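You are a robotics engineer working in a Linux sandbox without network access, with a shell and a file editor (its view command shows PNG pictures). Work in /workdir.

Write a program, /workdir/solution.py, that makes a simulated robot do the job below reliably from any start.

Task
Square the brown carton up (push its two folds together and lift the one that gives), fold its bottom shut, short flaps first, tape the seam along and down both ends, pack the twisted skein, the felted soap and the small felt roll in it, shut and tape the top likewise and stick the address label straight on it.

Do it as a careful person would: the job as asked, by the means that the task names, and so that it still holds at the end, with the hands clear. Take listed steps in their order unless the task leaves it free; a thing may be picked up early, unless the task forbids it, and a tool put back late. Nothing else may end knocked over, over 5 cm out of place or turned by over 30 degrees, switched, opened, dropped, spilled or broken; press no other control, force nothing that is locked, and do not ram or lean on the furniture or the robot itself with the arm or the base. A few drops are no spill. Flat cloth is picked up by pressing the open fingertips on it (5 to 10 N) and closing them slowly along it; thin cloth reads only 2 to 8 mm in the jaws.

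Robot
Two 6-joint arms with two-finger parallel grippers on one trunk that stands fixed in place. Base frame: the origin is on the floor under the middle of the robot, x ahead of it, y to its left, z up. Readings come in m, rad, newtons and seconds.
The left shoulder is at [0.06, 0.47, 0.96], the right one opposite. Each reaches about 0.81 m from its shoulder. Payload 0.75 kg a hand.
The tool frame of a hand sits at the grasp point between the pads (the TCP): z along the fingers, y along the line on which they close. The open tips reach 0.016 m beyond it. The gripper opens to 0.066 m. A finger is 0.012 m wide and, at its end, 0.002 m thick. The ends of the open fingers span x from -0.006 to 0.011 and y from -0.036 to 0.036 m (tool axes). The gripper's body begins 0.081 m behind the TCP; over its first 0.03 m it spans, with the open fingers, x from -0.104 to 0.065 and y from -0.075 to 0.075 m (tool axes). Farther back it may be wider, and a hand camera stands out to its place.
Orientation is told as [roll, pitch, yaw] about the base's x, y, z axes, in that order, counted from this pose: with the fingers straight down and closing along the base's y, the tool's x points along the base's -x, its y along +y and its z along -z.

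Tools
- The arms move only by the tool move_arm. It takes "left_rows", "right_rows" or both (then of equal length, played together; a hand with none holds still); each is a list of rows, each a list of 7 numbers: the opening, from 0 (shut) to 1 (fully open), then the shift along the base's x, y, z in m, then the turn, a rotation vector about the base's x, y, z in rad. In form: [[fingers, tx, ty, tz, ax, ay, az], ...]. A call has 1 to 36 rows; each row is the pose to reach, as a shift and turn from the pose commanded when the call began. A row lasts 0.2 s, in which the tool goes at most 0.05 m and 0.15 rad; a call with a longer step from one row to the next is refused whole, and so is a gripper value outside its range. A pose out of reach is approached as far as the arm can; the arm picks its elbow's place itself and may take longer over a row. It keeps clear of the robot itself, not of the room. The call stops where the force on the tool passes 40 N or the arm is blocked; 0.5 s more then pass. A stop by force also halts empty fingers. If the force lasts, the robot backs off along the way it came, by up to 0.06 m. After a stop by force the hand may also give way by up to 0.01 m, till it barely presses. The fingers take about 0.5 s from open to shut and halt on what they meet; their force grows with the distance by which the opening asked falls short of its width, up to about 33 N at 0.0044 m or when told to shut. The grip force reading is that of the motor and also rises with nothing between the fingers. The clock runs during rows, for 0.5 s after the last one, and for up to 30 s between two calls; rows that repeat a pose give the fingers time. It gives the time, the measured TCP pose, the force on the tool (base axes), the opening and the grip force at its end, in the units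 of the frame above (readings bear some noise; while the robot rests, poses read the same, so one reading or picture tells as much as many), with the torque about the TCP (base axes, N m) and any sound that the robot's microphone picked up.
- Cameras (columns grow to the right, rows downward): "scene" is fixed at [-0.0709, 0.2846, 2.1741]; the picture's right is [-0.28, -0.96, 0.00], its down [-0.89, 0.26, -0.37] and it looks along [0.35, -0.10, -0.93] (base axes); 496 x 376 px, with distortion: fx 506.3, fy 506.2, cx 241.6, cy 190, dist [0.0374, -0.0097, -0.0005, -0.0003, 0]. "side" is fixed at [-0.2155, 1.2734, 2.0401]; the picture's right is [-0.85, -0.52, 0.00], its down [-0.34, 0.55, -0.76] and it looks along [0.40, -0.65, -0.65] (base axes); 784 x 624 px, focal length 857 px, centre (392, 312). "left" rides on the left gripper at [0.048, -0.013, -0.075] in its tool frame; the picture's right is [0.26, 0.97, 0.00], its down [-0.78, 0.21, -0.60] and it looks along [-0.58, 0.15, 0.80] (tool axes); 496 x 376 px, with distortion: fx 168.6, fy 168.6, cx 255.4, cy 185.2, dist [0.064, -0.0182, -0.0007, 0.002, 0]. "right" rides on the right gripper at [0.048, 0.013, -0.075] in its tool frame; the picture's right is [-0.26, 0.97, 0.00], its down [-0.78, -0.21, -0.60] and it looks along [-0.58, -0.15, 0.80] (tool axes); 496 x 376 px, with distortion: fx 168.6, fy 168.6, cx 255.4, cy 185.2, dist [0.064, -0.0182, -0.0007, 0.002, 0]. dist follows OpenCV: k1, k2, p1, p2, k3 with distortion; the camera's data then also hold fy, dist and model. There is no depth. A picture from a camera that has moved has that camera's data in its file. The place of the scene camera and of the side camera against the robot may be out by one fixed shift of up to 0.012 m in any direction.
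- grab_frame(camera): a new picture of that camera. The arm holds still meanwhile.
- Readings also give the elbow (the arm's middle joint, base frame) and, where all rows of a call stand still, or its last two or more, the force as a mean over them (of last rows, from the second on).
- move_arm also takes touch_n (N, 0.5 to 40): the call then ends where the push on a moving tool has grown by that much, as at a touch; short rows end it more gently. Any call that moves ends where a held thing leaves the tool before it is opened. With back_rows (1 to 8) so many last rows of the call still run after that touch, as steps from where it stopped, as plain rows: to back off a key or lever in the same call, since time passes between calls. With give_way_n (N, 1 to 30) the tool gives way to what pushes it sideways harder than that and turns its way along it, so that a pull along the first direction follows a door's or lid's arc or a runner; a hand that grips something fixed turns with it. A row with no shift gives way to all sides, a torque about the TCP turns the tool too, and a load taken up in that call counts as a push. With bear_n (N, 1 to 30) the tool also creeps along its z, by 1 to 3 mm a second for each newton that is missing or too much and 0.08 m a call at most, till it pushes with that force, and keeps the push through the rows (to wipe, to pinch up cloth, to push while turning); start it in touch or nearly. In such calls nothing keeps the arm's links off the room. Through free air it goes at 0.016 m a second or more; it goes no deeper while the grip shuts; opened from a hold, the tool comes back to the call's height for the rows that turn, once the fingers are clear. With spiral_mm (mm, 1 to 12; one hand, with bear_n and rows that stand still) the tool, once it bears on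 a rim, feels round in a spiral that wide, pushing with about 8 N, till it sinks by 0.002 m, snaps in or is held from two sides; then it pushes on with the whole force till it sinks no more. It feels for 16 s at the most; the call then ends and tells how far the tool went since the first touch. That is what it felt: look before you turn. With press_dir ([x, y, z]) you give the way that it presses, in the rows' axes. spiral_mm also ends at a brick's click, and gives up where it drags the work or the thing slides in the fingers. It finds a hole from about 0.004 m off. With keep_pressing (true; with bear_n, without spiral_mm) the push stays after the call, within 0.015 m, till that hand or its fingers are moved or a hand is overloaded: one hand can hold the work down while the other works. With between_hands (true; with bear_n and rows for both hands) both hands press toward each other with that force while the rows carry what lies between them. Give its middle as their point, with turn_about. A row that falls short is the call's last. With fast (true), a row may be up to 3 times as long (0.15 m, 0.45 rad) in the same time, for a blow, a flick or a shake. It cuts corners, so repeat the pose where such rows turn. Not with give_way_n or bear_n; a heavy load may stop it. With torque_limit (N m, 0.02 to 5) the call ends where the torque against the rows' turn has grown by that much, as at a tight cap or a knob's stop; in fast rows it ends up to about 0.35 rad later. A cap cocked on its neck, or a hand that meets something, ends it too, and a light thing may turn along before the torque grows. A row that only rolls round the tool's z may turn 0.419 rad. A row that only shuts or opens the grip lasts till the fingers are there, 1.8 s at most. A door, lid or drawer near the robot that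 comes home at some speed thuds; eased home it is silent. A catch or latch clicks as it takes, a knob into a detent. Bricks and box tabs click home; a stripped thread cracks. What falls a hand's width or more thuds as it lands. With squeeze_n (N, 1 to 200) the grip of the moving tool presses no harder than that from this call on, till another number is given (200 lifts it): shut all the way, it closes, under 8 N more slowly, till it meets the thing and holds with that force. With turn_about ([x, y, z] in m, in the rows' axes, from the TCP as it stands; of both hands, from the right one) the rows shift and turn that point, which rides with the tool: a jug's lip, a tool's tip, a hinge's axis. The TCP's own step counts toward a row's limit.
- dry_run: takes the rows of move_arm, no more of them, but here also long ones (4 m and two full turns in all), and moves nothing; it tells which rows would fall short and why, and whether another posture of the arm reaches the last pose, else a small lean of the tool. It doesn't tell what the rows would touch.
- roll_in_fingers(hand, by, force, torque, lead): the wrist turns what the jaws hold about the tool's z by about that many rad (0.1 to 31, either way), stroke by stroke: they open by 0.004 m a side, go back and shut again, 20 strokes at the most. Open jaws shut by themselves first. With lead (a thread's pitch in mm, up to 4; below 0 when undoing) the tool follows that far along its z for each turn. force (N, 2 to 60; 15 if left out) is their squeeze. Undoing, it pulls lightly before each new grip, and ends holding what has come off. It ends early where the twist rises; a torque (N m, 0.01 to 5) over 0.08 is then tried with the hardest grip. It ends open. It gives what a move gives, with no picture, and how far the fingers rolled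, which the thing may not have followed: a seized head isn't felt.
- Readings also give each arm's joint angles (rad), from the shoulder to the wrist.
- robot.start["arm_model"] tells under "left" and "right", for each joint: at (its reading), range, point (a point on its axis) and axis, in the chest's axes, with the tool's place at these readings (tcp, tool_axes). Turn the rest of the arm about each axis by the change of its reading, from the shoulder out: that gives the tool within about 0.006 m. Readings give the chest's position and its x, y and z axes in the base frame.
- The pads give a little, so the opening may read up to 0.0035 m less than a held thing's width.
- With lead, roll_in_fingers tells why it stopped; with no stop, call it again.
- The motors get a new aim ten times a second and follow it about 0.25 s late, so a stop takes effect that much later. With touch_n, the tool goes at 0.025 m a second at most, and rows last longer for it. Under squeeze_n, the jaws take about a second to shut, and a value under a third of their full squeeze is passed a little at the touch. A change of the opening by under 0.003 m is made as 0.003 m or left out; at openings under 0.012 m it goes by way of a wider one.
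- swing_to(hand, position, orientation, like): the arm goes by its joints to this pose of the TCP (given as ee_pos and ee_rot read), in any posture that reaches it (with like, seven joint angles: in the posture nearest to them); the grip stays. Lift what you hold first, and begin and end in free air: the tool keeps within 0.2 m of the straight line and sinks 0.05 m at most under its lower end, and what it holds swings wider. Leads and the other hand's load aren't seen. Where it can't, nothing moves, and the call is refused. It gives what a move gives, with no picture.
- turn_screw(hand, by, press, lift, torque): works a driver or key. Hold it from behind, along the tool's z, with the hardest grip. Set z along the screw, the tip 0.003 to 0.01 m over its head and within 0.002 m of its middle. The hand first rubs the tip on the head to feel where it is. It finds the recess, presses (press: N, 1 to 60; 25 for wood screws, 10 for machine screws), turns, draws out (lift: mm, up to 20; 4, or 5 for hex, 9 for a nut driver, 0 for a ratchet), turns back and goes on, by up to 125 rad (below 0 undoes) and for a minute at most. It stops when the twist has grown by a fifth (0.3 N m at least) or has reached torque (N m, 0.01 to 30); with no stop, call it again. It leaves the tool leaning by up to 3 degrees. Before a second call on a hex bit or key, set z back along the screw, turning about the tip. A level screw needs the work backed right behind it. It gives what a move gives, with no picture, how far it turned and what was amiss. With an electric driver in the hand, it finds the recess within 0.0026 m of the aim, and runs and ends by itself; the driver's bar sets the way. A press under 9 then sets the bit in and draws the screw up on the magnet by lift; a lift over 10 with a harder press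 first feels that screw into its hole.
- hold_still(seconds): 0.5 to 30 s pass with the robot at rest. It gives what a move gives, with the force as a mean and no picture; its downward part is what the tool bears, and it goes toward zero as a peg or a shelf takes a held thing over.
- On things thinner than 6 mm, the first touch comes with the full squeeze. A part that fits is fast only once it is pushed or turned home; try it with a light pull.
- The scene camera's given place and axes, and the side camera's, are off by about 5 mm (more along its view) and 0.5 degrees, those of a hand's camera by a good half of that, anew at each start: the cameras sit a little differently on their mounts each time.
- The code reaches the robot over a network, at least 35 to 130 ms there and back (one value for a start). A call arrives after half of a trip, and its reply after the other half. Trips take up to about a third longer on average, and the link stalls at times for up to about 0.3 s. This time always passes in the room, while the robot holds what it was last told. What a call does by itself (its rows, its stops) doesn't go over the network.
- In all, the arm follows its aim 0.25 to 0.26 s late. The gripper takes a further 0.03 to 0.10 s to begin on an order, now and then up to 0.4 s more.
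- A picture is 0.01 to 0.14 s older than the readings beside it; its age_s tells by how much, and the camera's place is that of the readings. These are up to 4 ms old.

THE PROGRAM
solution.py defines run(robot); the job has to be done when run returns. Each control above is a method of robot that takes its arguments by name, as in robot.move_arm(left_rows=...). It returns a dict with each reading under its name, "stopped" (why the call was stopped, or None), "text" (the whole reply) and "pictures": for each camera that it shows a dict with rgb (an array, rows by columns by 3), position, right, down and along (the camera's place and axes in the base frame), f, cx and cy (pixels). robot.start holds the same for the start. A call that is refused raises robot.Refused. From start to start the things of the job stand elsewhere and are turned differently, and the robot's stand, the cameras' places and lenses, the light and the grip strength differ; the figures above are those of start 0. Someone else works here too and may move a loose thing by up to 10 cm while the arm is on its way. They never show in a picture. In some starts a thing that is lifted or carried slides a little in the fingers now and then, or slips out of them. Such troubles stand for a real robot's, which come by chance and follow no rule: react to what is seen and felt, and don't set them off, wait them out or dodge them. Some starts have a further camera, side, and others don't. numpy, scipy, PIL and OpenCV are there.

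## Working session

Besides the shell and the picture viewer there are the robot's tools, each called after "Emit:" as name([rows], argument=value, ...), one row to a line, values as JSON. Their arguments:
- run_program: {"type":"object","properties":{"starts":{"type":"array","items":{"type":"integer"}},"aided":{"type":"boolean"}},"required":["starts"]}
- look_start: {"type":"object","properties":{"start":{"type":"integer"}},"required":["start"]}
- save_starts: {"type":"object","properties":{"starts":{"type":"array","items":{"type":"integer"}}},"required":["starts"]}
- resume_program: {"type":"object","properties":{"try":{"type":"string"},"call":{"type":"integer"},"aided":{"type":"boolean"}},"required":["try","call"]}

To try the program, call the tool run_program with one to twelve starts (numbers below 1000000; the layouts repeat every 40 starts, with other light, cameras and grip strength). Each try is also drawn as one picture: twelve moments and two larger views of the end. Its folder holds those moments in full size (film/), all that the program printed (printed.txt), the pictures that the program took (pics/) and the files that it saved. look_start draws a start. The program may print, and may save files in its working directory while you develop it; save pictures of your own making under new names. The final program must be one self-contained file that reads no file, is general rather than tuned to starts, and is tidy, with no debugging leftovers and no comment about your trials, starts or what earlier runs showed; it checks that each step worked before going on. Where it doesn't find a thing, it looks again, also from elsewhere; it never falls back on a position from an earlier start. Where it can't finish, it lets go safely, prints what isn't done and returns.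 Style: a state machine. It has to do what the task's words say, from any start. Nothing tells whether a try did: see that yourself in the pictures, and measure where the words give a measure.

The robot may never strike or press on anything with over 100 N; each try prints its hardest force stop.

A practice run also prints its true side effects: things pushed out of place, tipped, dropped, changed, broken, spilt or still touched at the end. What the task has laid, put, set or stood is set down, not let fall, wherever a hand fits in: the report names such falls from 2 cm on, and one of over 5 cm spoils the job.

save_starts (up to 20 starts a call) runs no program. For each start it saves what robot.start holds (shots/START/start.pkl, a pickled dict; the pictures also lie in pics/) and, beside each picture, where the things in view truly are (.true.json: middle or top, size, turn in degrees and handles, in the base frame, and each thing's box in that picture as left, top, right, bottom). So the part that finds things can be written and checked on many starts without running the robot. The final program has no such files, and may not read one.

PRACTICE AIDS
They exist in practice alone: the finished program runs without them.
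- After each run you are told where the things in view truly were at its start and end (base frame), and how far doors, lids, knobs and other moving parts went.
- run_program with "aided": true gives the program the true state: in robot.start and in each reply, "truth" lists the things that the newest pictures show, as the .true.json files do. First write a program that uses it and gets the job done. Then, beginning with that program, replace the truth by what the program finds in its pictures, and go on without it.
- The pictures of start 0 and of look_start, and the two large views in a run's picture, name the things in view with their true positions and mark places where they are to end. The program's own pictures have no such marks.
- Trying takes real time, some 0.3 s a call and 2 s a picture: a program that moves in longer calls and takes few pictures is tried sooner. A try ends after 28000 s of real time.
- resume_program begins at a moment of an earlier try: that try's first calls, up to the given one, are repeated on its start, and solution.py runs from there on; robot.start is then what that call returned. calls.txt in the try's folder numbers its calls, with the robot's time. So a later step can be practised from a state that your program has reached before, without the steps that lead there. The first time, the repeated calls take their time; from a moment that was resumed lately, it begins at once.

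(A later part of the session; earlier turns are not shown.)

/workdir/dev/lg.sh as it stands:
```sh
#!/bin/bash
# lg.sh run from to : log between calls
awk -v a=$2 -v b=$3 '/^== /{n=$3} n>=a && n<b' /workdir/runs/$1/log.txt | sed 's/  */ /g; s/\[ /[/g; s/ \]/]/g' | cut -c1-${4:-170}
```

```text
survey@0 make_room@32 slide@32 inspect_lying@38 make_room@42 square@42 inspect_lying@61 stand_up@65 short@79 crease_far@98 near@111 right@134 left@140 take_gun@147 right_gun@155 tape@160 put_gun@199 check_tape@204 tip_over@212 set_upright@226 spread@240 pick@252 stow@265 pick@277 stow@289 pick@302 stow@314 pick@325 gather@331 short@343 crease_far@368 near@382 right@405 left@411 take_gun@418 right_gun@426 tape@432 put_gun@471 check_tape@476 take_label@487 stick_label@499 press_label@520 -> done

start 161: the program ran to its end; ended at 885 s after 534 calls; force stops 1, the hardest at 73 N; side effects: none; picture: runs/158_start161/film.png
truly, at the start (base frame, m): brown carton middle [0.465, 0.11, 0.742], turned -90.0 degrees; twisted skein middle [0.337, 0.382, 0.758], turned -107.0 degrees; brown carton inside top [0.42, 0.11, 0.813], turned -90.0 degrees; felted soap middle [0.532, 0.296, 0.756], turned -39.0 degrees; small felt roll middle [0.535, 0.441, 0.759], turned 103.0 degrees; address label middle [0.495, -0.41, 0.815], turned -90.0 degrees; leaflet middle [0.684, 0.32, 0.887], turned -90.0 degrees; brown carton back bottom flap middle [0.379, -0.03, 0.751], turned to 0.0 degrees (shut 90.0, open 0.0); brown carton front bottom flap middle [0.379, 0.11, 0.742], turned to 0.0 degrees (shut 90.0, open 0.0); brown carton left bottom flap middle [0.383, 0.145, 0.748], turned to 0.0 degrees (shut 90.0, open 0.0); brown carton back wall middle [0.465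, -0.03, 0.751], turned to 178.0 degrees (shut 90.0, open 0.0); brown carton left wall middle [0.465, 0.145, 0.748], turned to 2.0 degrees (shut 90.0, open 0.0); brown carton left top flap middle [0.547, 0.145, 0.748], turned to 0.0 degrees (shut 90.0, open 0.0); brown carton back top flap middle [0.551, -0.03, 0.751], turned to 0.0 degrees (shut 90.0, open 0.0); brown carton front top flap middle [0.551, 0.11, 0.742], turned to 0.0 degrees (shut 90.0, open 0.0); teal tape gun middle [0.489, -0.244, 0.769], turned 6.0 degrees
truly, at the end (base frame, m): brown carton middle [0.354, -0.055, 0.792], turned 152.0 degrees; twisted skein middle [0.342, -0.02, 0.766], turned -32.0 degrees; brown carton inside top [0.388, 0.009, 0.748], turned 152.0 degrees; felted soap middle [0.38, 0.049, 0.762], turned -28.0 degrees; small felt roll middle [0.358, 0.015, 0.785], turned 152.0 degrees; address label middle [0.374, -0.008, 0.845], turned -121.0 degrees; brown carton right top flap middle [0.323, 0.045, 0.839], turned to 90.0 degrees (shut 90.0, open 0.0); brown carton front top flap middle [0.371, -0.023, 0.843], turned to 90.3 degrees (shut 90.0, open 0.0); brown carton back top flap middle [0.4, 0.043, 0.843], turned to 90.3 degrees (shut 90.0, open 0.0); brown carton left top flap middle [0.447, -0.025, 0.839], turned to 90.0 degrees (shut 90.0, open 0.0); brown carton right wall middle [0.291, 0.061, 0.792], turned to 87.4 degrees (shut 90.0, open 0.0); brown carton back wall middle [0.416, 0.075, 0.792], turned to 92.6 degrees (shut 90.0, open 0.0); brown carton left wall middle [0.48, -0.04, 0.792], turned to 87.4 degrees (shut 90.0, open 0.0); teal tape gun middle [0.487, -0.254, 0.769], turned 6.0 degrees; brown carton front bottom flap middle [0.371, -0.023, 0.742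], turned to 90.0 degrees (shut 90.0, open 0.0); brown carton back bottom flap middle [0.4, 0.043, 0.742], turned to 90.0 degrees (shut 90.0, open 0.0)
truly, parts that move: brown carton back bottom flap turns from 90 (shut) to 0 (open) degrees: 0 at the start, 0 to 90.4 on the way, 90 at the end; brown carton front bottom flap turns from 90 (shut) to 0 (open) degrees: 0 at the start, -4.7 to 90.4 on the way, 90 at the end; brown carton left bottom flap turns from 90 (shut) to 0 (open) degrees: 0 at the start, -2.3 to 104.6 on the way, 89.7 at the end; brown carton back wall turns from 90 (shut) to 0 (open) degrees: 178 at the start, 45 to 178 on the way, 92.6 at the end; brown carton left wall turns from 90 (shut) to 0 (open) degrees: 2 at the start, 2 to 135 on the way, 87.4 at the end; brown carton left top flap turns from 90 (shut) to 0 (open) degrees: 0 at the start, -3.6 to 164 on the way, 90 at the end; brown carton back top flap turns from 90 (shut) to 0 (open) degrees: 0 at the start, -33.2 to 90.3 on the way, 90.3 at the end; brown carton front top flap turns from 90 (shut) to 0 (open) degrees: 0 at the start, -37 to 90.4 on the way, 90.3 at the end
  STOP 499 in row 1 (right hand): the force on the tool passed its limit at 73 N (the reading
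survey@0 make_room@32 slide@32 inspect_lying@38 make_room@42 square@42 inspect_lying@61 stand_up@65 short@79 crease_far@98 near@112 right@135 left@141 take_gun@148 right_gun@156 tape@161 put_gun@200 check_tape@205 tip_over@213 set_upright@227 spread@241 pick@253 stow@263 pick@275 stow@289 pick@302 stow@315 pick@326 gather@332 short@344 crease_far@369 near@383 right@406 left@412 take_gun@419 right_gun@427 tape@432 put_gun@473 check_tape@478 take_label@489 stick_label@501 press_label@521 -> done

start 162: the program ran to its end; ended at 897 s after 524 calls; force stops 1, the hardest at 40 N; side effects: none; picture: runs/158_start162/film.png
truly, at the start (base frame, m): brown carton middle [0.379, 0.138, 0.742], turned -82.0 degrees; twisted skein middle [0.294, 0.369, 0.758], turned -112.0 degrees; brown carton inside top [0.335, 0.131, 0.813], turned -82.0 degrees; felted soap middle [0.41, 0.369, 0.756], turned 144.0 degrees; small felt roll middle [0.497, 0.365, 0.759], turned -94.0 degrees; address label middle [0.541, -0.487, 0.815], turned -92.0 degrees; leaflet middle [0.634, 0.27, 0.887], turned -90.0 degrees; brown carton back bottom flap middle [0.312, -0.013, 0.751], turned to 0.0 degrees (shut 90.0, open 0.0); brown carton back wall middle [0.398, -0.001, 0.751], turned to 178.0 degrees (shut 90.0, open 0.0); brown carton front bottom flap middle [0.293, 0.126, 0.742], turned to 0.0 degrees (shut 90.0, open 0.0); brown carton left bottom flap middle [0.292, 0.161, 0.748], turned to 0.0 degrees (shut 90.0, open 0.0); brown carton left top flap middle [0.456, 0.184, 0.748], turned to 0.0 degrees (shut 90.0, open 0.0); brown carton left wall middle [0.374, 0.172, 0.748], turned to 2.0 degrees (shut 90.0, open 0.0); brown carton back top flap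 middle [0.483, 0.011, 0.751], turned to 0.0 degrees (shut 90.0, open 0.0); brown carton front top flap middle [0.464, 0.149, 0.742], turned to 0.0 degrees (shut 90.0, open 0.0); bobbin winder cord middle [0.847, 0.294, 0.897]
truly, at the end (base frame, m): brown carton middle [0.356, -0.052, 0.792], turned 151.0 degrees; twisted skein middle [0.346, -0.017, 0.766], turned -25.0 degrees; brown carton inside top [0.391, 0.011, 0.748], turned 151.0 degrees; felted soap middle [0.385, 0.052, 0.762], turned 148.0 degrees; small felt roll middle [0.354, 0.021, 0.786], turned -26.0 degrees; address label middle [0.385, -0.005, 0.845], turned -118.0 degrees; brown carton front top flap middle [0.373, -0.021, 0.843], turned to 90.3 degrees (shut 90.0, open 0.0); brown carton right top flap middle [0.327, 0.048, 0.839], turned to 90.0 degrees (shut 90.0, open 0.0); brown carton back top flap middle [0.404, 0.045, 0.843], turned to 90.3 degrees (shut 90.0, open 0.0); brown carton left top flap middle [0.45, -0.024, 0.839], turned to 90.2 degrees (shut 90.0, open 0.0); brown carton right wall middle [0.295, 0.064, 0.792], turned to 87.6 degrees (shut 90.0, open 0.0); brown carton back wall middle [0.421, 0.076, 0.792], turned to 92.4 degrees (shut 90.0, open 0.0); brown carton left wall middle [0.482, -0.04, 0.792], turned to 87.6 degrees (shut 90.0, open 0.0); brown carton front bottom flap middle [0.373, -0.021, 0.742], turned to 90.0 degrees (shut 90.0, open 0.0); brown carton back bottom flap middle [0.404, 0.045, 0.742], turned to 90.0 degrees (shut 90.0, open 0.0); brown carton left bottom flap middle [0.45, -0.024, 0.745], turned to 89.7 degrees (shut 90.0, open 0.0)
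truly, parts that move: brown carton back bottom flap turns from 90 (shut) to 0 (open) degrees: 0 at the start, 0 to 90.4 on the way, 90 at the end; brown carton back wall turns from 90 (shut) to 0 (open) degrees: 178 at the start, 45 to 178 on the way, 92.4 at the end; brown carton front bottom flap turns from 90 (shut) to 0 (open) degrees: 0 at the start, -4.2 to 90.6 on the way, 90 at the end; brown carton left bottom flap turns from 90 (shut) to 0 (open) degrees: 0 at the start, -2 to 104.2 on the way, 89.7 at the end; brown carton left top flap turns from 90 (shut) to 0 (open) degrees: 0 at the start, -1.9 to 159.4 on the way, 90.2 at the end; brown carton left wall turns from 90 (shut) to 0 (open) degrees: 2 at the start, 2 to 135 on the way, 87.6 at the end; brown carton back top flap turns from 90 (shut) to 0 (open) degrees: 0 at the start, -35.1 to 90.4 on the way, 90.3 at the end; brown carton front top flap turns from 90 (shut) to 0 (open) degrees: 0 at the start, -36.2 to 90.4 on the way, 90.3 at the end
  STOP 64 in row 2 (left hand): the force on the tool passed its limit at 40 N (the readings
survey@0 make_room@32 square@32 inspect_lying@51 stand_up@55 short@70 crease_far@89 near@102 right@125 left@131 take_gun@138 right_gun@146 tape@151 put_gun@192 check_tape@197 tip_over@205 set_upright@219 spread@233 pick@245 stow@255 pick@267 stow@279 pick@292 stow@302 pick@313 gather@319 short@331 crease_far@356 near@370 right@393 left@399 take_gun@406 right_gun@414 tape@419 put_gun@461 check_tape@466 take_label@478 stick_label@489 press_label@511 -> done

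start 163: the program ran to its end; ended at 1077 s after 627 calls; force stops 0; side effects: none; picture: runs/158_start163/film.png
truly, at the start (base frame, m): brown carton middle [0.375, 0.128, 0.742], turned -95.0 degrees; twisted skein middle [0.245, 0.292, 0.758], turned 50.0 degrees; brown carton inside top [0.33, 0.131, 0.813], turned -95.0 degrees; felted soap middle [0.353, 0.356, 0.756], turned 91.0 degrees; small felt roll middle [0.455, 0.315, 0.759], turned 129.0 degrees; address label middle [0.299, -0.443, 0.815], turned -115.0 degrees; brown carton back bottom flap middle [0.277, -0.005, 0.751], turned to 0.0 degrees (shut 90.0, open 0.0); brown carton back wall middle [0.364, -0.012, 0.751], turned to 178.0 degrees (shut 90.0, open 0.0); brown carton front bottom flap middle [0.289, 0.135, 0.742], turned to 0.0 degrees (shut 90.0, open 0.0); brown carton back top flap middle [0.45, -0.019, 0.751], turned to 0.0 degrees (shut 90.0, open 0.0); brown carton left bottom flap middle [0.295, 0.169, 0.748], turned to 0.0 degrees (shut 90.0, open 0.0); brown carton left wall middle [0.378, 0.163, 0.748], turned to 2.0 degrees (shut 90.0, open 0.0); leaflet middle [0.584, 0.32, 0.887], turned -90.0 degrees; brown carton front top flap middle [0.461, 0.121, 0.742], turned to 0.0 degrees (shut 90.0, open 0.0); brown carton left top flap middle [0.46, 0.156, 0.748], turned to 0.0 degrees (shut 90.0, open 0.0); teal tape gun middle [0.451, -0.232, 0.769], turned 23.0 degrees
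truly, at the end (base frame, m): brown carton middle [0.366, -0.046, 0.792], turned 154.0 degrees; twisted skein middle [0.35, -0.012, 0.766], turned 155.0 degrees; brown carton inside top [0.397, 0.018, 0.748], turned 154.0 degrees; felted soap middle [0.385, 0.059, 0.762], turned 154.0 degrees; small felt roll middle [0.365, 0.021, 0.786], turned -25.0 degrees; address label middle [0.389, -0.001, 0.845], turned 61.0 degrees; brown carton front top flap middle [0.381, -0.014, 0.843], turned to 90.3 degrees (shut 90.0, open 0.0); brown carton right top flap middle [0.331, 0.052, 0.839], turned to 90.0 degrees (shut 90.0, open 0.0); brown carton back top flap middle [0.407, 0.053, 0.843], turned to 90.3 degrees (shut 90.0, open 0.0); brown carton left top flap middle [0.458, -0.013, 0.839], turned to 90.1 degrees (shut 90.0, open 0.0); brown carton back wall middle [0.422, 0.086, 0.792], turned to 92.7 degrees (shut 90.0, open 0.0); brown carton right wall middle [0.298, 0.066, 0.792], turned to 87.3 degrees (shut 90.0, open 0.0); brown carton left wall middle [0.491, -0.027, 0.792], turned to 87.3 degrees (shut 90.0, open 0.0); teal tape gun middle [0.46, -0.246, 0.769], turned 13.0 degrees; leaflet middle [0.584, 0.32, 0.887], turned -90.0 degrees; brown carton front bottom flap middle [0.381, -0.014, 0.742], turned to 90.0 degrees (shut 90.0, open 0.0)
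truly, parts that move: brown carton back bottom flap turns from 90 (shut) to 0 (open) degrees: 0 at the start, 0 to 90.4 on the way, 90 at the end; brown carton back wall turns from 90 (shut) to 0 (open) degrees: 178 at the start, 45 to 178 on the way, 92.7 at the end; brown carton front bottom flap turns from 90 (shut) to 0 (open) degrees: 0 at the start, -4.2 to 90.7 on the way, 90 at the end; brown carton back top flap turns from 90 (shut) to 0 (open) degrees: 0 at the start, -55.6 to 90.3 on the way, 90.3 at the end; brown carton left bottom flap turns from 90 (shut) to 0 (open) degrees: 0 at the start, -1.5 to 106 on the way, 89.7 at the end; brown carton left wall turns from 90 (shut) to 0 (open) degrees: 2 at the start, 2 to 135 on the way, 87.3 at the end; brown carton front top flap turns from 90 (shut) to 0 (open) degrees: 0 at the start, -36.5 to 90.4 on the way, 90.3 at the end; brown carton left top flap turns from 90 (shut) to 0 (open) degrees: 0 at the start, -1.7 to 160.9 on the way, 90.1 at the end
  FIT 221 on  0.354 0.052 1 sh-2 q0.83 -3,6,1@-2/-1 -3,1,3@-1/1 ? -3,1,-2@7/5
stow: the carton has been moved
  REACH stow:2155 left short 0.040 to [ 0.37  -0.082  0.845] q [ 1.09  0.95  0.78 -0.11  1.14  1.35]
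  REACH stow:2159 left short 0.051 to [ 0.349 -0.041  0.954] q [ 1.18  0.88  0.58 -0.38  1.61  1.36]
stow: the carton has been moved
  tape [0.48 0.47 0.46 0.47 0.48 0.52 0.23 0.58 0.53 0.64 0.62]
take_label: right hand out of reach, approached as far as the arm can: row 2 (row 2: the arm would meet the robot's body; short by 0.017 m and 0.017 rad)
survey@0 make_room@31 square@31 inspect_lying@52 stand_up@56 short@70 crease_far@89 near@103 right@126 left@132 take_gun@139 right_gun@147 tape@152 put_gun@191 check_tape@197 tip_over@207 set_upright@221 spread@235 pick@247 stow@267 recover@271 inspect@280 pick@284 stow@296 pick@308 stow@320 pick@333 stow@346 recover@350 inspect@358 pick@362 stow@373 pick@384 gather@390 short@402 crease_far@427 near@441 right@464 left@470 take_gun@477 right_gun@488 tape@493 put_gun@533 check_tape@538 take_label@550 recover@556 inspect@562 take_label@571 stick_label@586 press_label@614 -> done

start 164: the program ran to its end; ended at 900 s after 526 calls; force stops 0; side effects: none; picture: runs/158_start164/film.png
truly, at the start (base frame, m): brown carton middle [0.415, 0.21, 0.742], turned -90.0 degrees; twisted skein middle [0.376, 0.577, 0.758], turned -174.0 degrees; brown carton inside top [0.37, 0.21, 0.813], turned -90.0 degrees; felted soap middle [0.362, 0.468, 0.756], turned -18.0 degrees; small felt roll middle [0.534, 0.409, 0.759], turned 96.0 degrees; address label middle [0.445, -0.31, 0.815], turned -90.0 degrees; brown carton back bottom flap middle [0.329, 0.07, 0.751], turned to 0.0 degrees (shut 90.0, open 0.0); brown carton back wall middle [0.415, 0.07, 0.751], turned to 178.0 degrees (shut 90.0, open 0.0); brown carton front bottom flap middle [0.329, 0.21, 0.742], turned to 0.0 degrees (shut 90.0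, open 0.0); brown carton left bottom flap middle [0.333, 0.245, 0.748], turned to 0.0 degrees (shut 90.0, open 0.0); brown carton back top flap middle [0.501, 0.07, 0.751], turned to 0.0 degrees (shut 90.0, open 0.0); teal tape gun middle [0.439, -0.144, 0.769], turned 6.0 degrees; brown carton left wall middle [0.415, 0.245, 0.748], turned to 2.0 degrees (shut 90.0, open 0.0); brown carton front top flap middle [0.501, 0.21, 0.742], turned to 0.0 degrees (shut 90.0, open 0.0); brown carton left top flap middle [0.497, 0.245, 0.748], turned to 0.0 degrees (shut 90.0, open 0.0); leaflet middle [0.634, 0.42, 0.887], turned -90.0 degrees
truly, at the end (base frame, m): brown carton middle [0.357, -0.007, 0.792], turned 154.0 degrees; twisted skein middle [0.347, 0.03, 0.766], turned 157.0 degrees; brown carton inside top [0.389, 0.058, 0.748], turned 154.0 degrees; felted soap middle [0.382, 0.096, 0.762], turned -28.0 degrees; small felt roll middle [0.353, 0.067, 0.79], turned 156.0 degrees; address label middle [0.372, 0.04, 0.845], turned -118.0 degrees; brown carton right top flap middle [0.323, 0.092, 0.839], turned to 90.0 degrees (shut 90.0, open 0.0); brown carton front top flap middle [0.373, 0.025, 0.843], turned to 90.3 degrees (shut 90.0, open 0.0); brown carton back top flap middle [0.399, 0.093, 0.843], turned to 90.3 degrees (shut 90.0, open 0.0); brown carton left top flap middle [0.449, 0.026, 0.839], turned to 90.0 degrees (shut 90.0, open 0.0); brown carton right wall middle [0.29, 0.107, 0.792], turned to 87.2 degrees (shut 90.0, open 0.0); brown carton back wall middle [0.415, 0.125, 0.792], turned to 92.8 degrees (shut 90.0, open 0.0); teal tape gun middle [0.443, -0.151, 0.769], turned 8.0 degrees; brown carton left wall middle [0.482, 0.012, 0.792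], turned to 87.2 degrees (shut 90.0, open 0.0); brown carton front bottom flap middle [0.373, 0.025, 0.742], turned to 90.0 degrees (shut 90.0, open 0.0); brown carton back bottom flap middle [0.399, 0.093, 0.742], turned to 90.0 degrees (shut 90.0, open 0.0)
truly, parts that move: brown carton back bottom flap turns from 90 (shut) to 0 (open) degrees: 0 at the start, -0.4 to 90.4 on the way, 90 at the end; brown carton back wall turns from 90 (shut) to 0 (open) degrees: 178 at the start, 45 to 178 on the way, 92.8 at the end; brown carton front bottom flap turns from 90 (shut) to 0 (open) degrees: 0 at the start, -5.2 to 90.5 on the way, 90 at the end; brown carton left bottom flap turns from 90 (shut) to 0 (open) degrees: 0 at the start, -2.1 to 108.1 on the way, 89.7 at the end; brown carton back top flap turns from 90 (shut) to 0 (open) degrees: 0 at the start, -36.1 to 90.3 on the way, 90.3 at the end; brown carton left wall turns from 90 (shut) to 0 (open) degrees: 2 at the start, 2 to 135 on the way, 87.2 at the end; brown carton front top flap turns from 90 (shut) to 0 (open) degrees: 0 at the start, -35.7 to 90.4 on the way, 90.3 at the end; brown carton left top flap turns from 90 (shut) to 0 (open) degrees: 0 at the start, -1.7 to 160.2 on the way, 90 at the end
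survey@0 make_room@31 slide@31 inspect_lying@37 make_room@41 square@41 inspect_lying@60 stand_up@64 short@78 crease_far@97 near@109 right@132 left@138 take_gun@145 right_gun@153 tape@158 put_gun@195 check_tape@200 tip_over@208 set_upright@222 spread@236 pick@248 stow@259 pick@271 stow@282 pick@295 stow@305 pick@315 gather@321 short@333 crease_far@358 near@372 right@395 left@401 take_gun@408 right_gun@416 tape@422 put_gun@462 check_tape@467 take_label@479 stick_label@492 press_label@513 -> done

start 165: the program ran to its end; ended at 869 s after 525 calls; force stops 0; side effects: none; picture: runs/158_start165/film.png
truly, at the start (base frame, m): brown carton middle [0.422, 0.247, 0.742], turned -72.0 degrees; twisted skein middle [0.352, 0.605, 0.758], turned 81.0 degrees; brown carton inside top [0.379, 0.233, 0.813], turned -72.0 degrees; felted soap middle [0.432, 0.432, 0.756], turned -76.0 degrees; small felt roll middle [0.483, 0.611, 0.759], turned 141.0 degrees; address label middle [0.499, -0.306, 0.815], turned -103.0 degrees; brown carton back bottom flap middle [0.383, 0.088, 0.751], turned to 0.0 degrees (shut 90.0, open 0.0); brown carton right wall middle [0.476, 0.081, 0.744], turned to 2.0 degrees (shut 90.0, open 0.0); brown carton back wall middle [0.465, 0.114, 0.751], turned to 178.0 degrees (shut 90.0, open 0.0); brown carton front bottom flap middle [0.34, 0.221, 0.742], turned to 0.0 degrees (shut 90.0, open 0.0); teal tape gun middle [0.539, -0.127, 0.769], turned 11.0 degrees; brown carton back top flap middle [0.547, 0.141, 0.751], turned to 0.0 degrees (shut 90.0, open 0.0); brown carton left bottom flap middle [0.332, 0.255, 0.748], turned to 0.0 degrees (shut 90.0, open 0.0); brown carton left wall middle [0.411, 0.281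, 0.748], turned to 2.0 degrees (shut 90.0, open 0.0); brown carton front top flap middle [0.504, 0.274, 0.742], turned to 0.0 degrees (shut 90.0, open 0.0); brown carton left top flap middle [0.489, 0.306, 0.748], turned to 0.0 degrees (shut 90.0, open 0.0)
truly, at the end (base frame, m): brown carton middle [0.354, -0.023, 0.792], turned 154.0 degrees; twisted skein middle [0.342, 0.014, 0.766], turned 155.0 degrees; felted soap middle [0.375, 0.08, 0.762], turned -26.0 degrees; small felt roll middle [0.35, 0.049, 0.79], turned 156.0 degrees; address label middle [0.361, 0.023, 0.845], turned -116.0 degrees; brown carton front top flap middle [0.369, 0.009, 0.843], turned to 90.2 degrees (shut 90.0, open 0.0); brown carton right top flap middle [0.319, 0.075, 0.839], turned to 90.0 degrees (shut 90.0, open 0.0); brown carton back top flap middle [0.397, 0.076, 0.843], turned to 90.3 degrees (shut 90.0, open 0.0); brown carton left top flap middle [0.447, 0.011, 0.839], turned to 90.0 degrees (shut 90.0, open 0.0); brown carton back wall middle [0.412, 0.108, 0.792], turned to 91.8 degrees (shut 90.0, open 0.0); brown carton right wall middle [0.287, 0.089, 0.792], turned to 88.2 degrees (shut 90.0, open 0.0); brown carton left wall middle [0.479, -0.004, 0.792], turned to 88.2 degrees (shut 90.0, open 0.0); brown carton front bottom flap middle [0.369, 0.009, 0.742], turned to 90.0 degrees (shut 90.0, open 0.0); brown carton back bottom flap middle [0.397, 0.076, 0.742], turned to 90.0 degrees (shut 90.0, open 0.0); brown carton left bottom flap middle [0.447, 0.011, 0.745], turned to 89.7 degrees (shut 90.0, open 0.0); teal tape gun middle [0.541, -0.136, 0.769], turned 14.0 degrees
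truly, parts that move: brown carton back bottom flap turns from 90 (shut) to 0 (open) degrees: 0 at the start, 0 to 90.4 on the way, 90 at the end; brown carton right wall turns from 90 (shut) to 0 (open) degrees: 2 at the start, 2 to 135 on the way, 88.2 at the end; brown carton back wall turns from 90 (shut) to 0 (open) degrees: 178 at the start, 45 to 178 on the way, 91.8 at the end; brown carton front bottom flap turns from 90 (shut) to 0 (open) degrees: 0 at the start, -4.8 to 90.6 on the way, 90 at the end; brown carton back top flap turns from 90 (shut) to 0 (open) degrees: 0 at the start, -35.4 to 90.3 on the way, 90.3 at the end; brown carton left bottom flap turns from 90 (shut) to 0 (open) degrees: 0 at the start, -1.9 to 105.5 on the way, 89.7 at the end; brown carton left wall turns from 90 (shut) to 0 (open) degrees: 2 at the start, 2 to 135 on the way, 88.2 at the end; brown carton front top flap turns from 90 (shut) to 0 (open) degrees: 0 at the start, -36.4 to 90.4 on the way, 90.2 at the end
  choose right [0.17, 53.148, 12.0] [ 0.9  1.1  0.6  0.   1.3 -0. ] 7.91
  choose right [0.2, 51.08, 12.0] [ 0.9  1.1  0.6  0.   1.3 -0. ] 6.20
  FIT 140 bot 0.360 0.039 -24 sh-2 q0.72 2,-2,-0@91/92 1,-2,-0@3/1 2,-1,-0@104/104 1,-2,1@89/90
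survey@0 make_room@32 slide@32 inspect_lying@38 make_room@42 square@42 inspect_lying@61 stand_up@65 short@79 crease_far@98 near@111 right@134 left@143 take_gun@150 right_gun@158 tape@161 put_gun@198 check_tape@203 tip_over@211 set_upright@225 spread@239 pick@251 stow@264 pick@276 stow@288 pick@301 stow@311 pick@322 gather@328 short@340 crease_far@365 near@378 right@401 left@407 take_gun@414 right_gun@422 tape@425 put_gun@462 check_tape@467 take_label@478 stick_label@491 press_label@512 -> done
```

```bash
cd /workdir && wc -l dev/src/*.py && grep -n "def " dev/src/c_job.py
```

```text
   552 dev/src/a_base.py
   570 dev/src/b_eyes.py
  1135 dev/src/c_job.py
     6 dev/src/d_run.py
    16 dev/src/t1.py
    23 dev/src/x1.py
    17 dev/src/x2.py
     9 dev/src/x3.py
   192 dev/src/z_dbg.py
  2520 total
35:def apart(a, b):
40:def harder(stretches, effort):
44:def footprint(name, place):
51:def sprawl(place, fingers=True):
59:def lying(place, opening):
67:    def __init__(self, robot):
75:    def step(self, state):
86:    def next_step(self):
105:    def to_pack(self):
110:    def put_back(self, arm):
122:    def free_hands(self):
142:    def recover(self):
148:    def give_up(self):
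158:    def lookout(self, arm, target, bearing=105, rise=42, away=0.27):
163:    def note(self, name, place):
166:    def locate(self, name, arm):
179:    def lies_before(self, arm, name):
187:    def reach_for(self, arm, name, options, way_for):
199:    def taken(self, arm, name, home, way):
203:    def watch(self, *arms, flaps=()):
215:    def confirm(self):
222:    def inspect(self):
228:    def watch_lying(self, wide=0.132, unmoved=0.72):
232:        def find(place, angle, span):
249:    def lies_still(self):
253:    def inspect_lying(self):
262:    def survey(self):
286:    def berth(self, yaw, wish, nearest=0.36, gap=0.045):
293:        def cost(y):
300:    def taping_berth(self):
307:    def astray(self):
311:    def packing_y(self):
315:    def crowding(self, place, fingers=True):
320:    def hindrance(self, name, place):
324:    def make_room(self):
329:        def cost(place):
348:    def clear(self):
353:        def dislike(place):
358:        def down(*place):
371:    def slide(self):
375:        def drag(along, toward, tilt):
381:        def options(arm, *alongs):
385:        def cost(team):
396:    def square(self):
402:        def arc(angle):
405:        def both(up, inward=0.0, force=0.0):
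409:        def lifted(angles, effort=1.0):
418:        def over(angle, force):
451:    def flatten(self):
463:    def pinch(self, arm, flap, options, onward=lambda p, R, *more: []):
465:        def way(along, tilt, roll, *more):
482:    def withdrawn(p, R):
485:    def let_go(self, *arms):
489:    def swing(self, p, R, after, heights, sense=1):
498:    def expect(self, after):
502:    def set_down(self, arm, way, after):
507:    def carry(self, arm, place):
512:    def stand_up(self):
516:        def onward(p, R, yaw):
528:    def hold(self, arm, along, place):
532:        def onward(p, axes, *grasp):
545:    def push_short(self, flap, angles, aside, tilt, grip, force):
553:    def true_up(self):
558:        def onward(flap, *grasp):
575:    def fold_short(self):
577:        def push(flap):
604:    def leave_flap(self, arm, flap):
608:    def crease_far(self):
613:        def press(tilt):
629:    def fold_near(self):
646:    def fold_right(self):
651:        def push(skew, tilt, roll):
670:    def fold_left(self):
675:        def straddle(angle):
696:    def to_handle(self, place, tilt, skew, behind=0.0, roll=180):
703:    def gun_astray(self):
706:    def hemming(self, *grasp):
710:    def seat_cost(self, seat):
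714:    def grasp_gun(self, options, yielding=0.0):
718:        def home():
732:    def drag_gun(self):
743:    def take_gun(self):
753:    def right_gun(self):
758:        def way(x, pitch):
773:    def seat_gun(self):
783:    def roller(self):
787:    def roller_at(self):
791:    def gun_pose(self, seat, x, z, pitch, forward=0.0, down=0.0):
798:    def taping(self, seat):
801:    def seat_under(self, push=0.0):
807:    def roll_tape(self, stretches, *axes):
817:    def start_tape(self):
827:    def end_tape(self):
840:    def tear_tape(self):
850:    def step_aside(self):
855:    def steady(self):
859:        def press(roll):
867:    def tape(self):
884:    def put_gun(self):
889:    def check_tape(self):
906:    def heave(self, after, along, heights, options):
910:        def way(arm, spin, slant):
931:    def shove(self):
936:    def tip_over(self):
941:    def set_upright(self):
945:        def onward(p, R, yaw):
957:    def both_sides(self, way_for):
967:    def spread(self):
971:        def bend(flap, tilt, roll):
985:    def look_inside(self):
994:    def grasp(self, name):
998:        def take(turned, tilt):
1014:    def pick(self):
1024:    def stow(self):
1040:    def gather(self):
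1044:        def bend(flap, tilt, roll):
1058:    def laying(self, toward, axes):
1064:    def label_on_top(self):
1070:    def take_label(self):
1076:        def peel(skew, roll, turned):
1100:    def reach_top(self, points):
1102:        def dabs(tilt, roll):
1108:    def stick_label(self):
1123:    def press_label(self):
```

```bash
cd /workdir && dev/lg.sh 158_start156 476 521 220
```

```text
== tape 476
 choose right [] [0.7 0.4 1.2 0.2 0.7 -0.5] 0.44
 [477 802s travel:552] r [0.524 -0.049 1.07] e[-3 3 3] r1 F[-7 -6 -6] w0.0217 T0.29 g23
 held 41/0 roller [0.144 0.033 0.124] q0.80
 [479 806s roll_tape:1934] r [0.567 -0.078 0.983] e[2 -1 1] r0 F[-9 -4 -6] w0.0217 T0.18 g23
 rips0 at [143 0 -36]
 held 41/1 roller [0.144 0.035 0.123] q0.80
 [481 808s roll_tape:1934] r [0.544 -0.058 0.972] e[-10 13 -7] r4 F[14 5 -5] w0.022 T0.78 g23
 heard rip
 rips1 at [112 1 -45]
 held 41/-3 roller [0.146 0.027 0.123] q0.80
 [483 811s roll_tape:1934] r [0.511 -0.036 1.018] e[-15 17 -8] r6 F[14 5 -4] w0.0232 T0.54 g23
 heard rip
 held 40/-7 roller [0.149 0.017 0.122] q0.81
 [485 815s roll_tape:1934] r [0.443 -0.006 1.027] e[7 -8 -9] r1 F[7 9 -2] w0.022 T0.17 g23
 held 43/-2 roller [0.143 0.029 0.129] q0.80
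 [487 816s roll_tape:1934] r [0.43 0.001 1.023] e[20 -13 -12] r4 F[1 -8 -2] w0.0228 T0.73 g22
 heard rip
 rips2 at [102 -10 4]
 held 43/-6 roller [0.145 0.021 0.129] q0.80
 [489 820s roll_tape:1934] r [0.415 0.026 1.04] e[2 11 5] r3 F[0 2 12] w0.0217 T0.31 g23
 heard rip
 held 43/-0 roller [0.144 0.032 0.131] q0.78
 [491 822s roll_tape:1934] r [0.398 0.02 1.04] e[6 -5 0] r3 F[3 4 6] w0.0217 T0.57 g23
 heard rip
 rips2 at [46 -2 13]
 [492 825s step_aside:1975] l [0.362 0.13 0.9] e[0 -1 0] r0 F[4 -6 -1] w0.0521
 choose left [-90.0] [0.6 0.7 1.2 0.8 1.3 -0.2] 0.07
 [493 829s travel:552] l [0.434 0.065 0.898] e[1 2 3] r1 F[-8 4 0] w0.0
 [494 830s steady:1986] l [0.423 0.044 0.858] e[0 -1 1] r0 F[0 0 3] w0.0
 [495 831s steady:1987] l [0.421 0.046 0.842] e[-2 1 -3] r1 F[-4 5 17] w0.0
 held 44/-1 roller [0.141 0.03 0.133] q0.78
 [497 835s roll_tape:1934] r [0.336 0.057 1.035] e[9 -4 -2] r3 F[0 -6 3] w0.022 T0.55 g23
 heard rip, rip
 held 44/-3 roller [0.141 0.028 0.133] q0.81
 [499 839s roll_tape:1934] r [0.24 0.112 1.004] e[7 -2 -5] r3 F[0 -8 1] w0.022 T0.45 g23
 heard rip, rip
 held 45/-4 roller [0.14 0.026 0.133] q0.80
 [501 845s roll_tape:1934] r [0.137 0.16 0.933] e[4 1 -1] r2 F[3 -11 -2] w0.0217 T0.55 g23
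 heard rip, rip
 rips6 at [-131 3 -5]
 held 47/1 roller [0.134 0.035 0.141] q0.80
 [503 846s roll_tape:1934] r [0.136 0.154 0.926] e[2 0 0] r1 F[3 -12 -3] w0.0217 T0.50 g23
 rips0 at [-126 0 -11]
 held 47/1 roller [0.135 0.035 0.141] q0.80
 [505 847s roll_tape:1934] r [0.137 0.15 0.919] e[-2 -1 -7] r2 F[-6 15 -8] w0.022 T0.62 g23
 rips0 at [-123 -2 -19]
 held 47/2 roller [0.134 0.037 0.142] q0.80
 [507 848s roll_tape:1934] r [0.141 0.151 0.926] e[2 0 2] r3 F[-5 3 -9] w0.022 T0.81 g23
 rips0 at [-121 0 -14]
 held 48/4 roller [0.131 0.041 0.144] q0.81
 [509 849s roll_tape:1934] r [0.144 0.15 0.933] e[6 -1 11] r4 F[-2 -8 -3] w0.0228 T0.92 g23
 heard rip
 rips1 at [-119 2 -10]
 held 50/6 roller [0.126 0.045 0.15] q0.81
 [511 850s roll_tape:1934] r [0.149 0.148 0.934] e[6 0 18] r4 F[-1 -10 -3] w0.0228 T0.88 g23
 rips0 at [-120 4 -20]
 held 50/6 roller [0.126 0.045 0.15] q0.81
 [513 852s roll_tape:1934] r [0.156 0.14 0.907] e[4 -3 -1] r3 F[-8 17 -8] w0.0228 T0.72 g23
 heard rip, snap, rip
 rips2 at [-119 -2 -58]
 [514 857s tear_tape:1970] r [0.234 0.11 1.117] e[2 1 5] r0 F[1 6 -5] w0.0228 T0.12 g23
 heard rip, snap
 [515 859s step_aside:1975] l [0.469 0.137 0.884] e[0 3 -13] r1 F[0 0 -6] w0.0
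== put_gun 515
 held 50/7 roller [0.125 0.046 0.149] q0.80
 choose right [] [0.7 0. 2.3 -1.1 0.5 -1.5] 0.25
 [517 865s travel:552] r [0.42 -0.296 0.896] e[2 0 10] r0 F[5 4 -6] w0.022 T0.47 g23
 [518 868s put_back:1239] r [0.42 -0.297 0.765] e[2 -2 6] r0 F[-4 -2 2] w0.022 T0.16 g23
 [519 870s jaws:421] r [0.422 -0.296 0.766] e[3 0 7] r1 F[-2 -2 2] w0.0661
 [520 872s put_back:1242] r [0.42 -0.296 0.892] e[2 -1 6] r1 F[1 0 -4] w0.0661
== check_tape 520
 [521 878s travel:552] l [0.342 0.18 1.028] e[1 0 -5] r1 F[6 -3 -1] w0.0661 r [0.343 -0.159 1.041] e[1 -1 7] r0 F[3 2 -2] w0.0661
 fit 524 upright 0.385 0.011 -32 sh11 q0.21 ? ? ? ? 1s
 fit 524 upright 0.417 -0.003 -33 sh-1 q0.27 ? ? ? ? 1s
 fit 524 upright 0.498 -0.061 -45 sh-1 q0.34 ? ? ? ? 2s
 FIT 524 upr 0.498 -0.061 -45 sh-1 q0.34 ? ? ? ?
 [525 885s travel:552] l [0.263 0.134 1.031] e[0 -1 -2] r0 F[5 -7 -1] w0.0661 r [0.264 -0.113 1.035] e[1 -1 2] r0 F[3 5 0] w0.0661
 fit 528 upright 0.389 0.009 -31 sh4 q0.29 ? ? ? ? 1s
 fit 528 upright 0.391 0.020 -38 sh10 q0.32 ? ? ? ? 1s
 fit 528 upright 0.362 -0.008 -5 sh6 q0.41 ? ? ? ? 1s
 FIT 528 upr 0.362 -0.008 -5 sh6 q0.41 ? ? ? ?
 [529 892s travel:552] l [0.417 0.185 1.032] e[-1 1 -1] r0 F[-8 4 -5] w0.0661 r [0.417 -0.162 1.035] e[-1 -1 2] r0 F[-7 -4 -3] w0.0661
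 fit 532 upright 0.384 0.010 -32 sh8 q0.21 ? ? ? ? 1s
 fit 532 upright 0.363 0.015 -33 sh6 q0.24 ? ? ? ? 2s
 fit 532 upright 0.596 0.250 -50 sh8 q0.46 ? ? ? ? 2s
 FIT 532 upr 0.596 0.250 -50 sh8 q0.46 ? ? ? ?
 TROUBLE the carton does not show as it should
```

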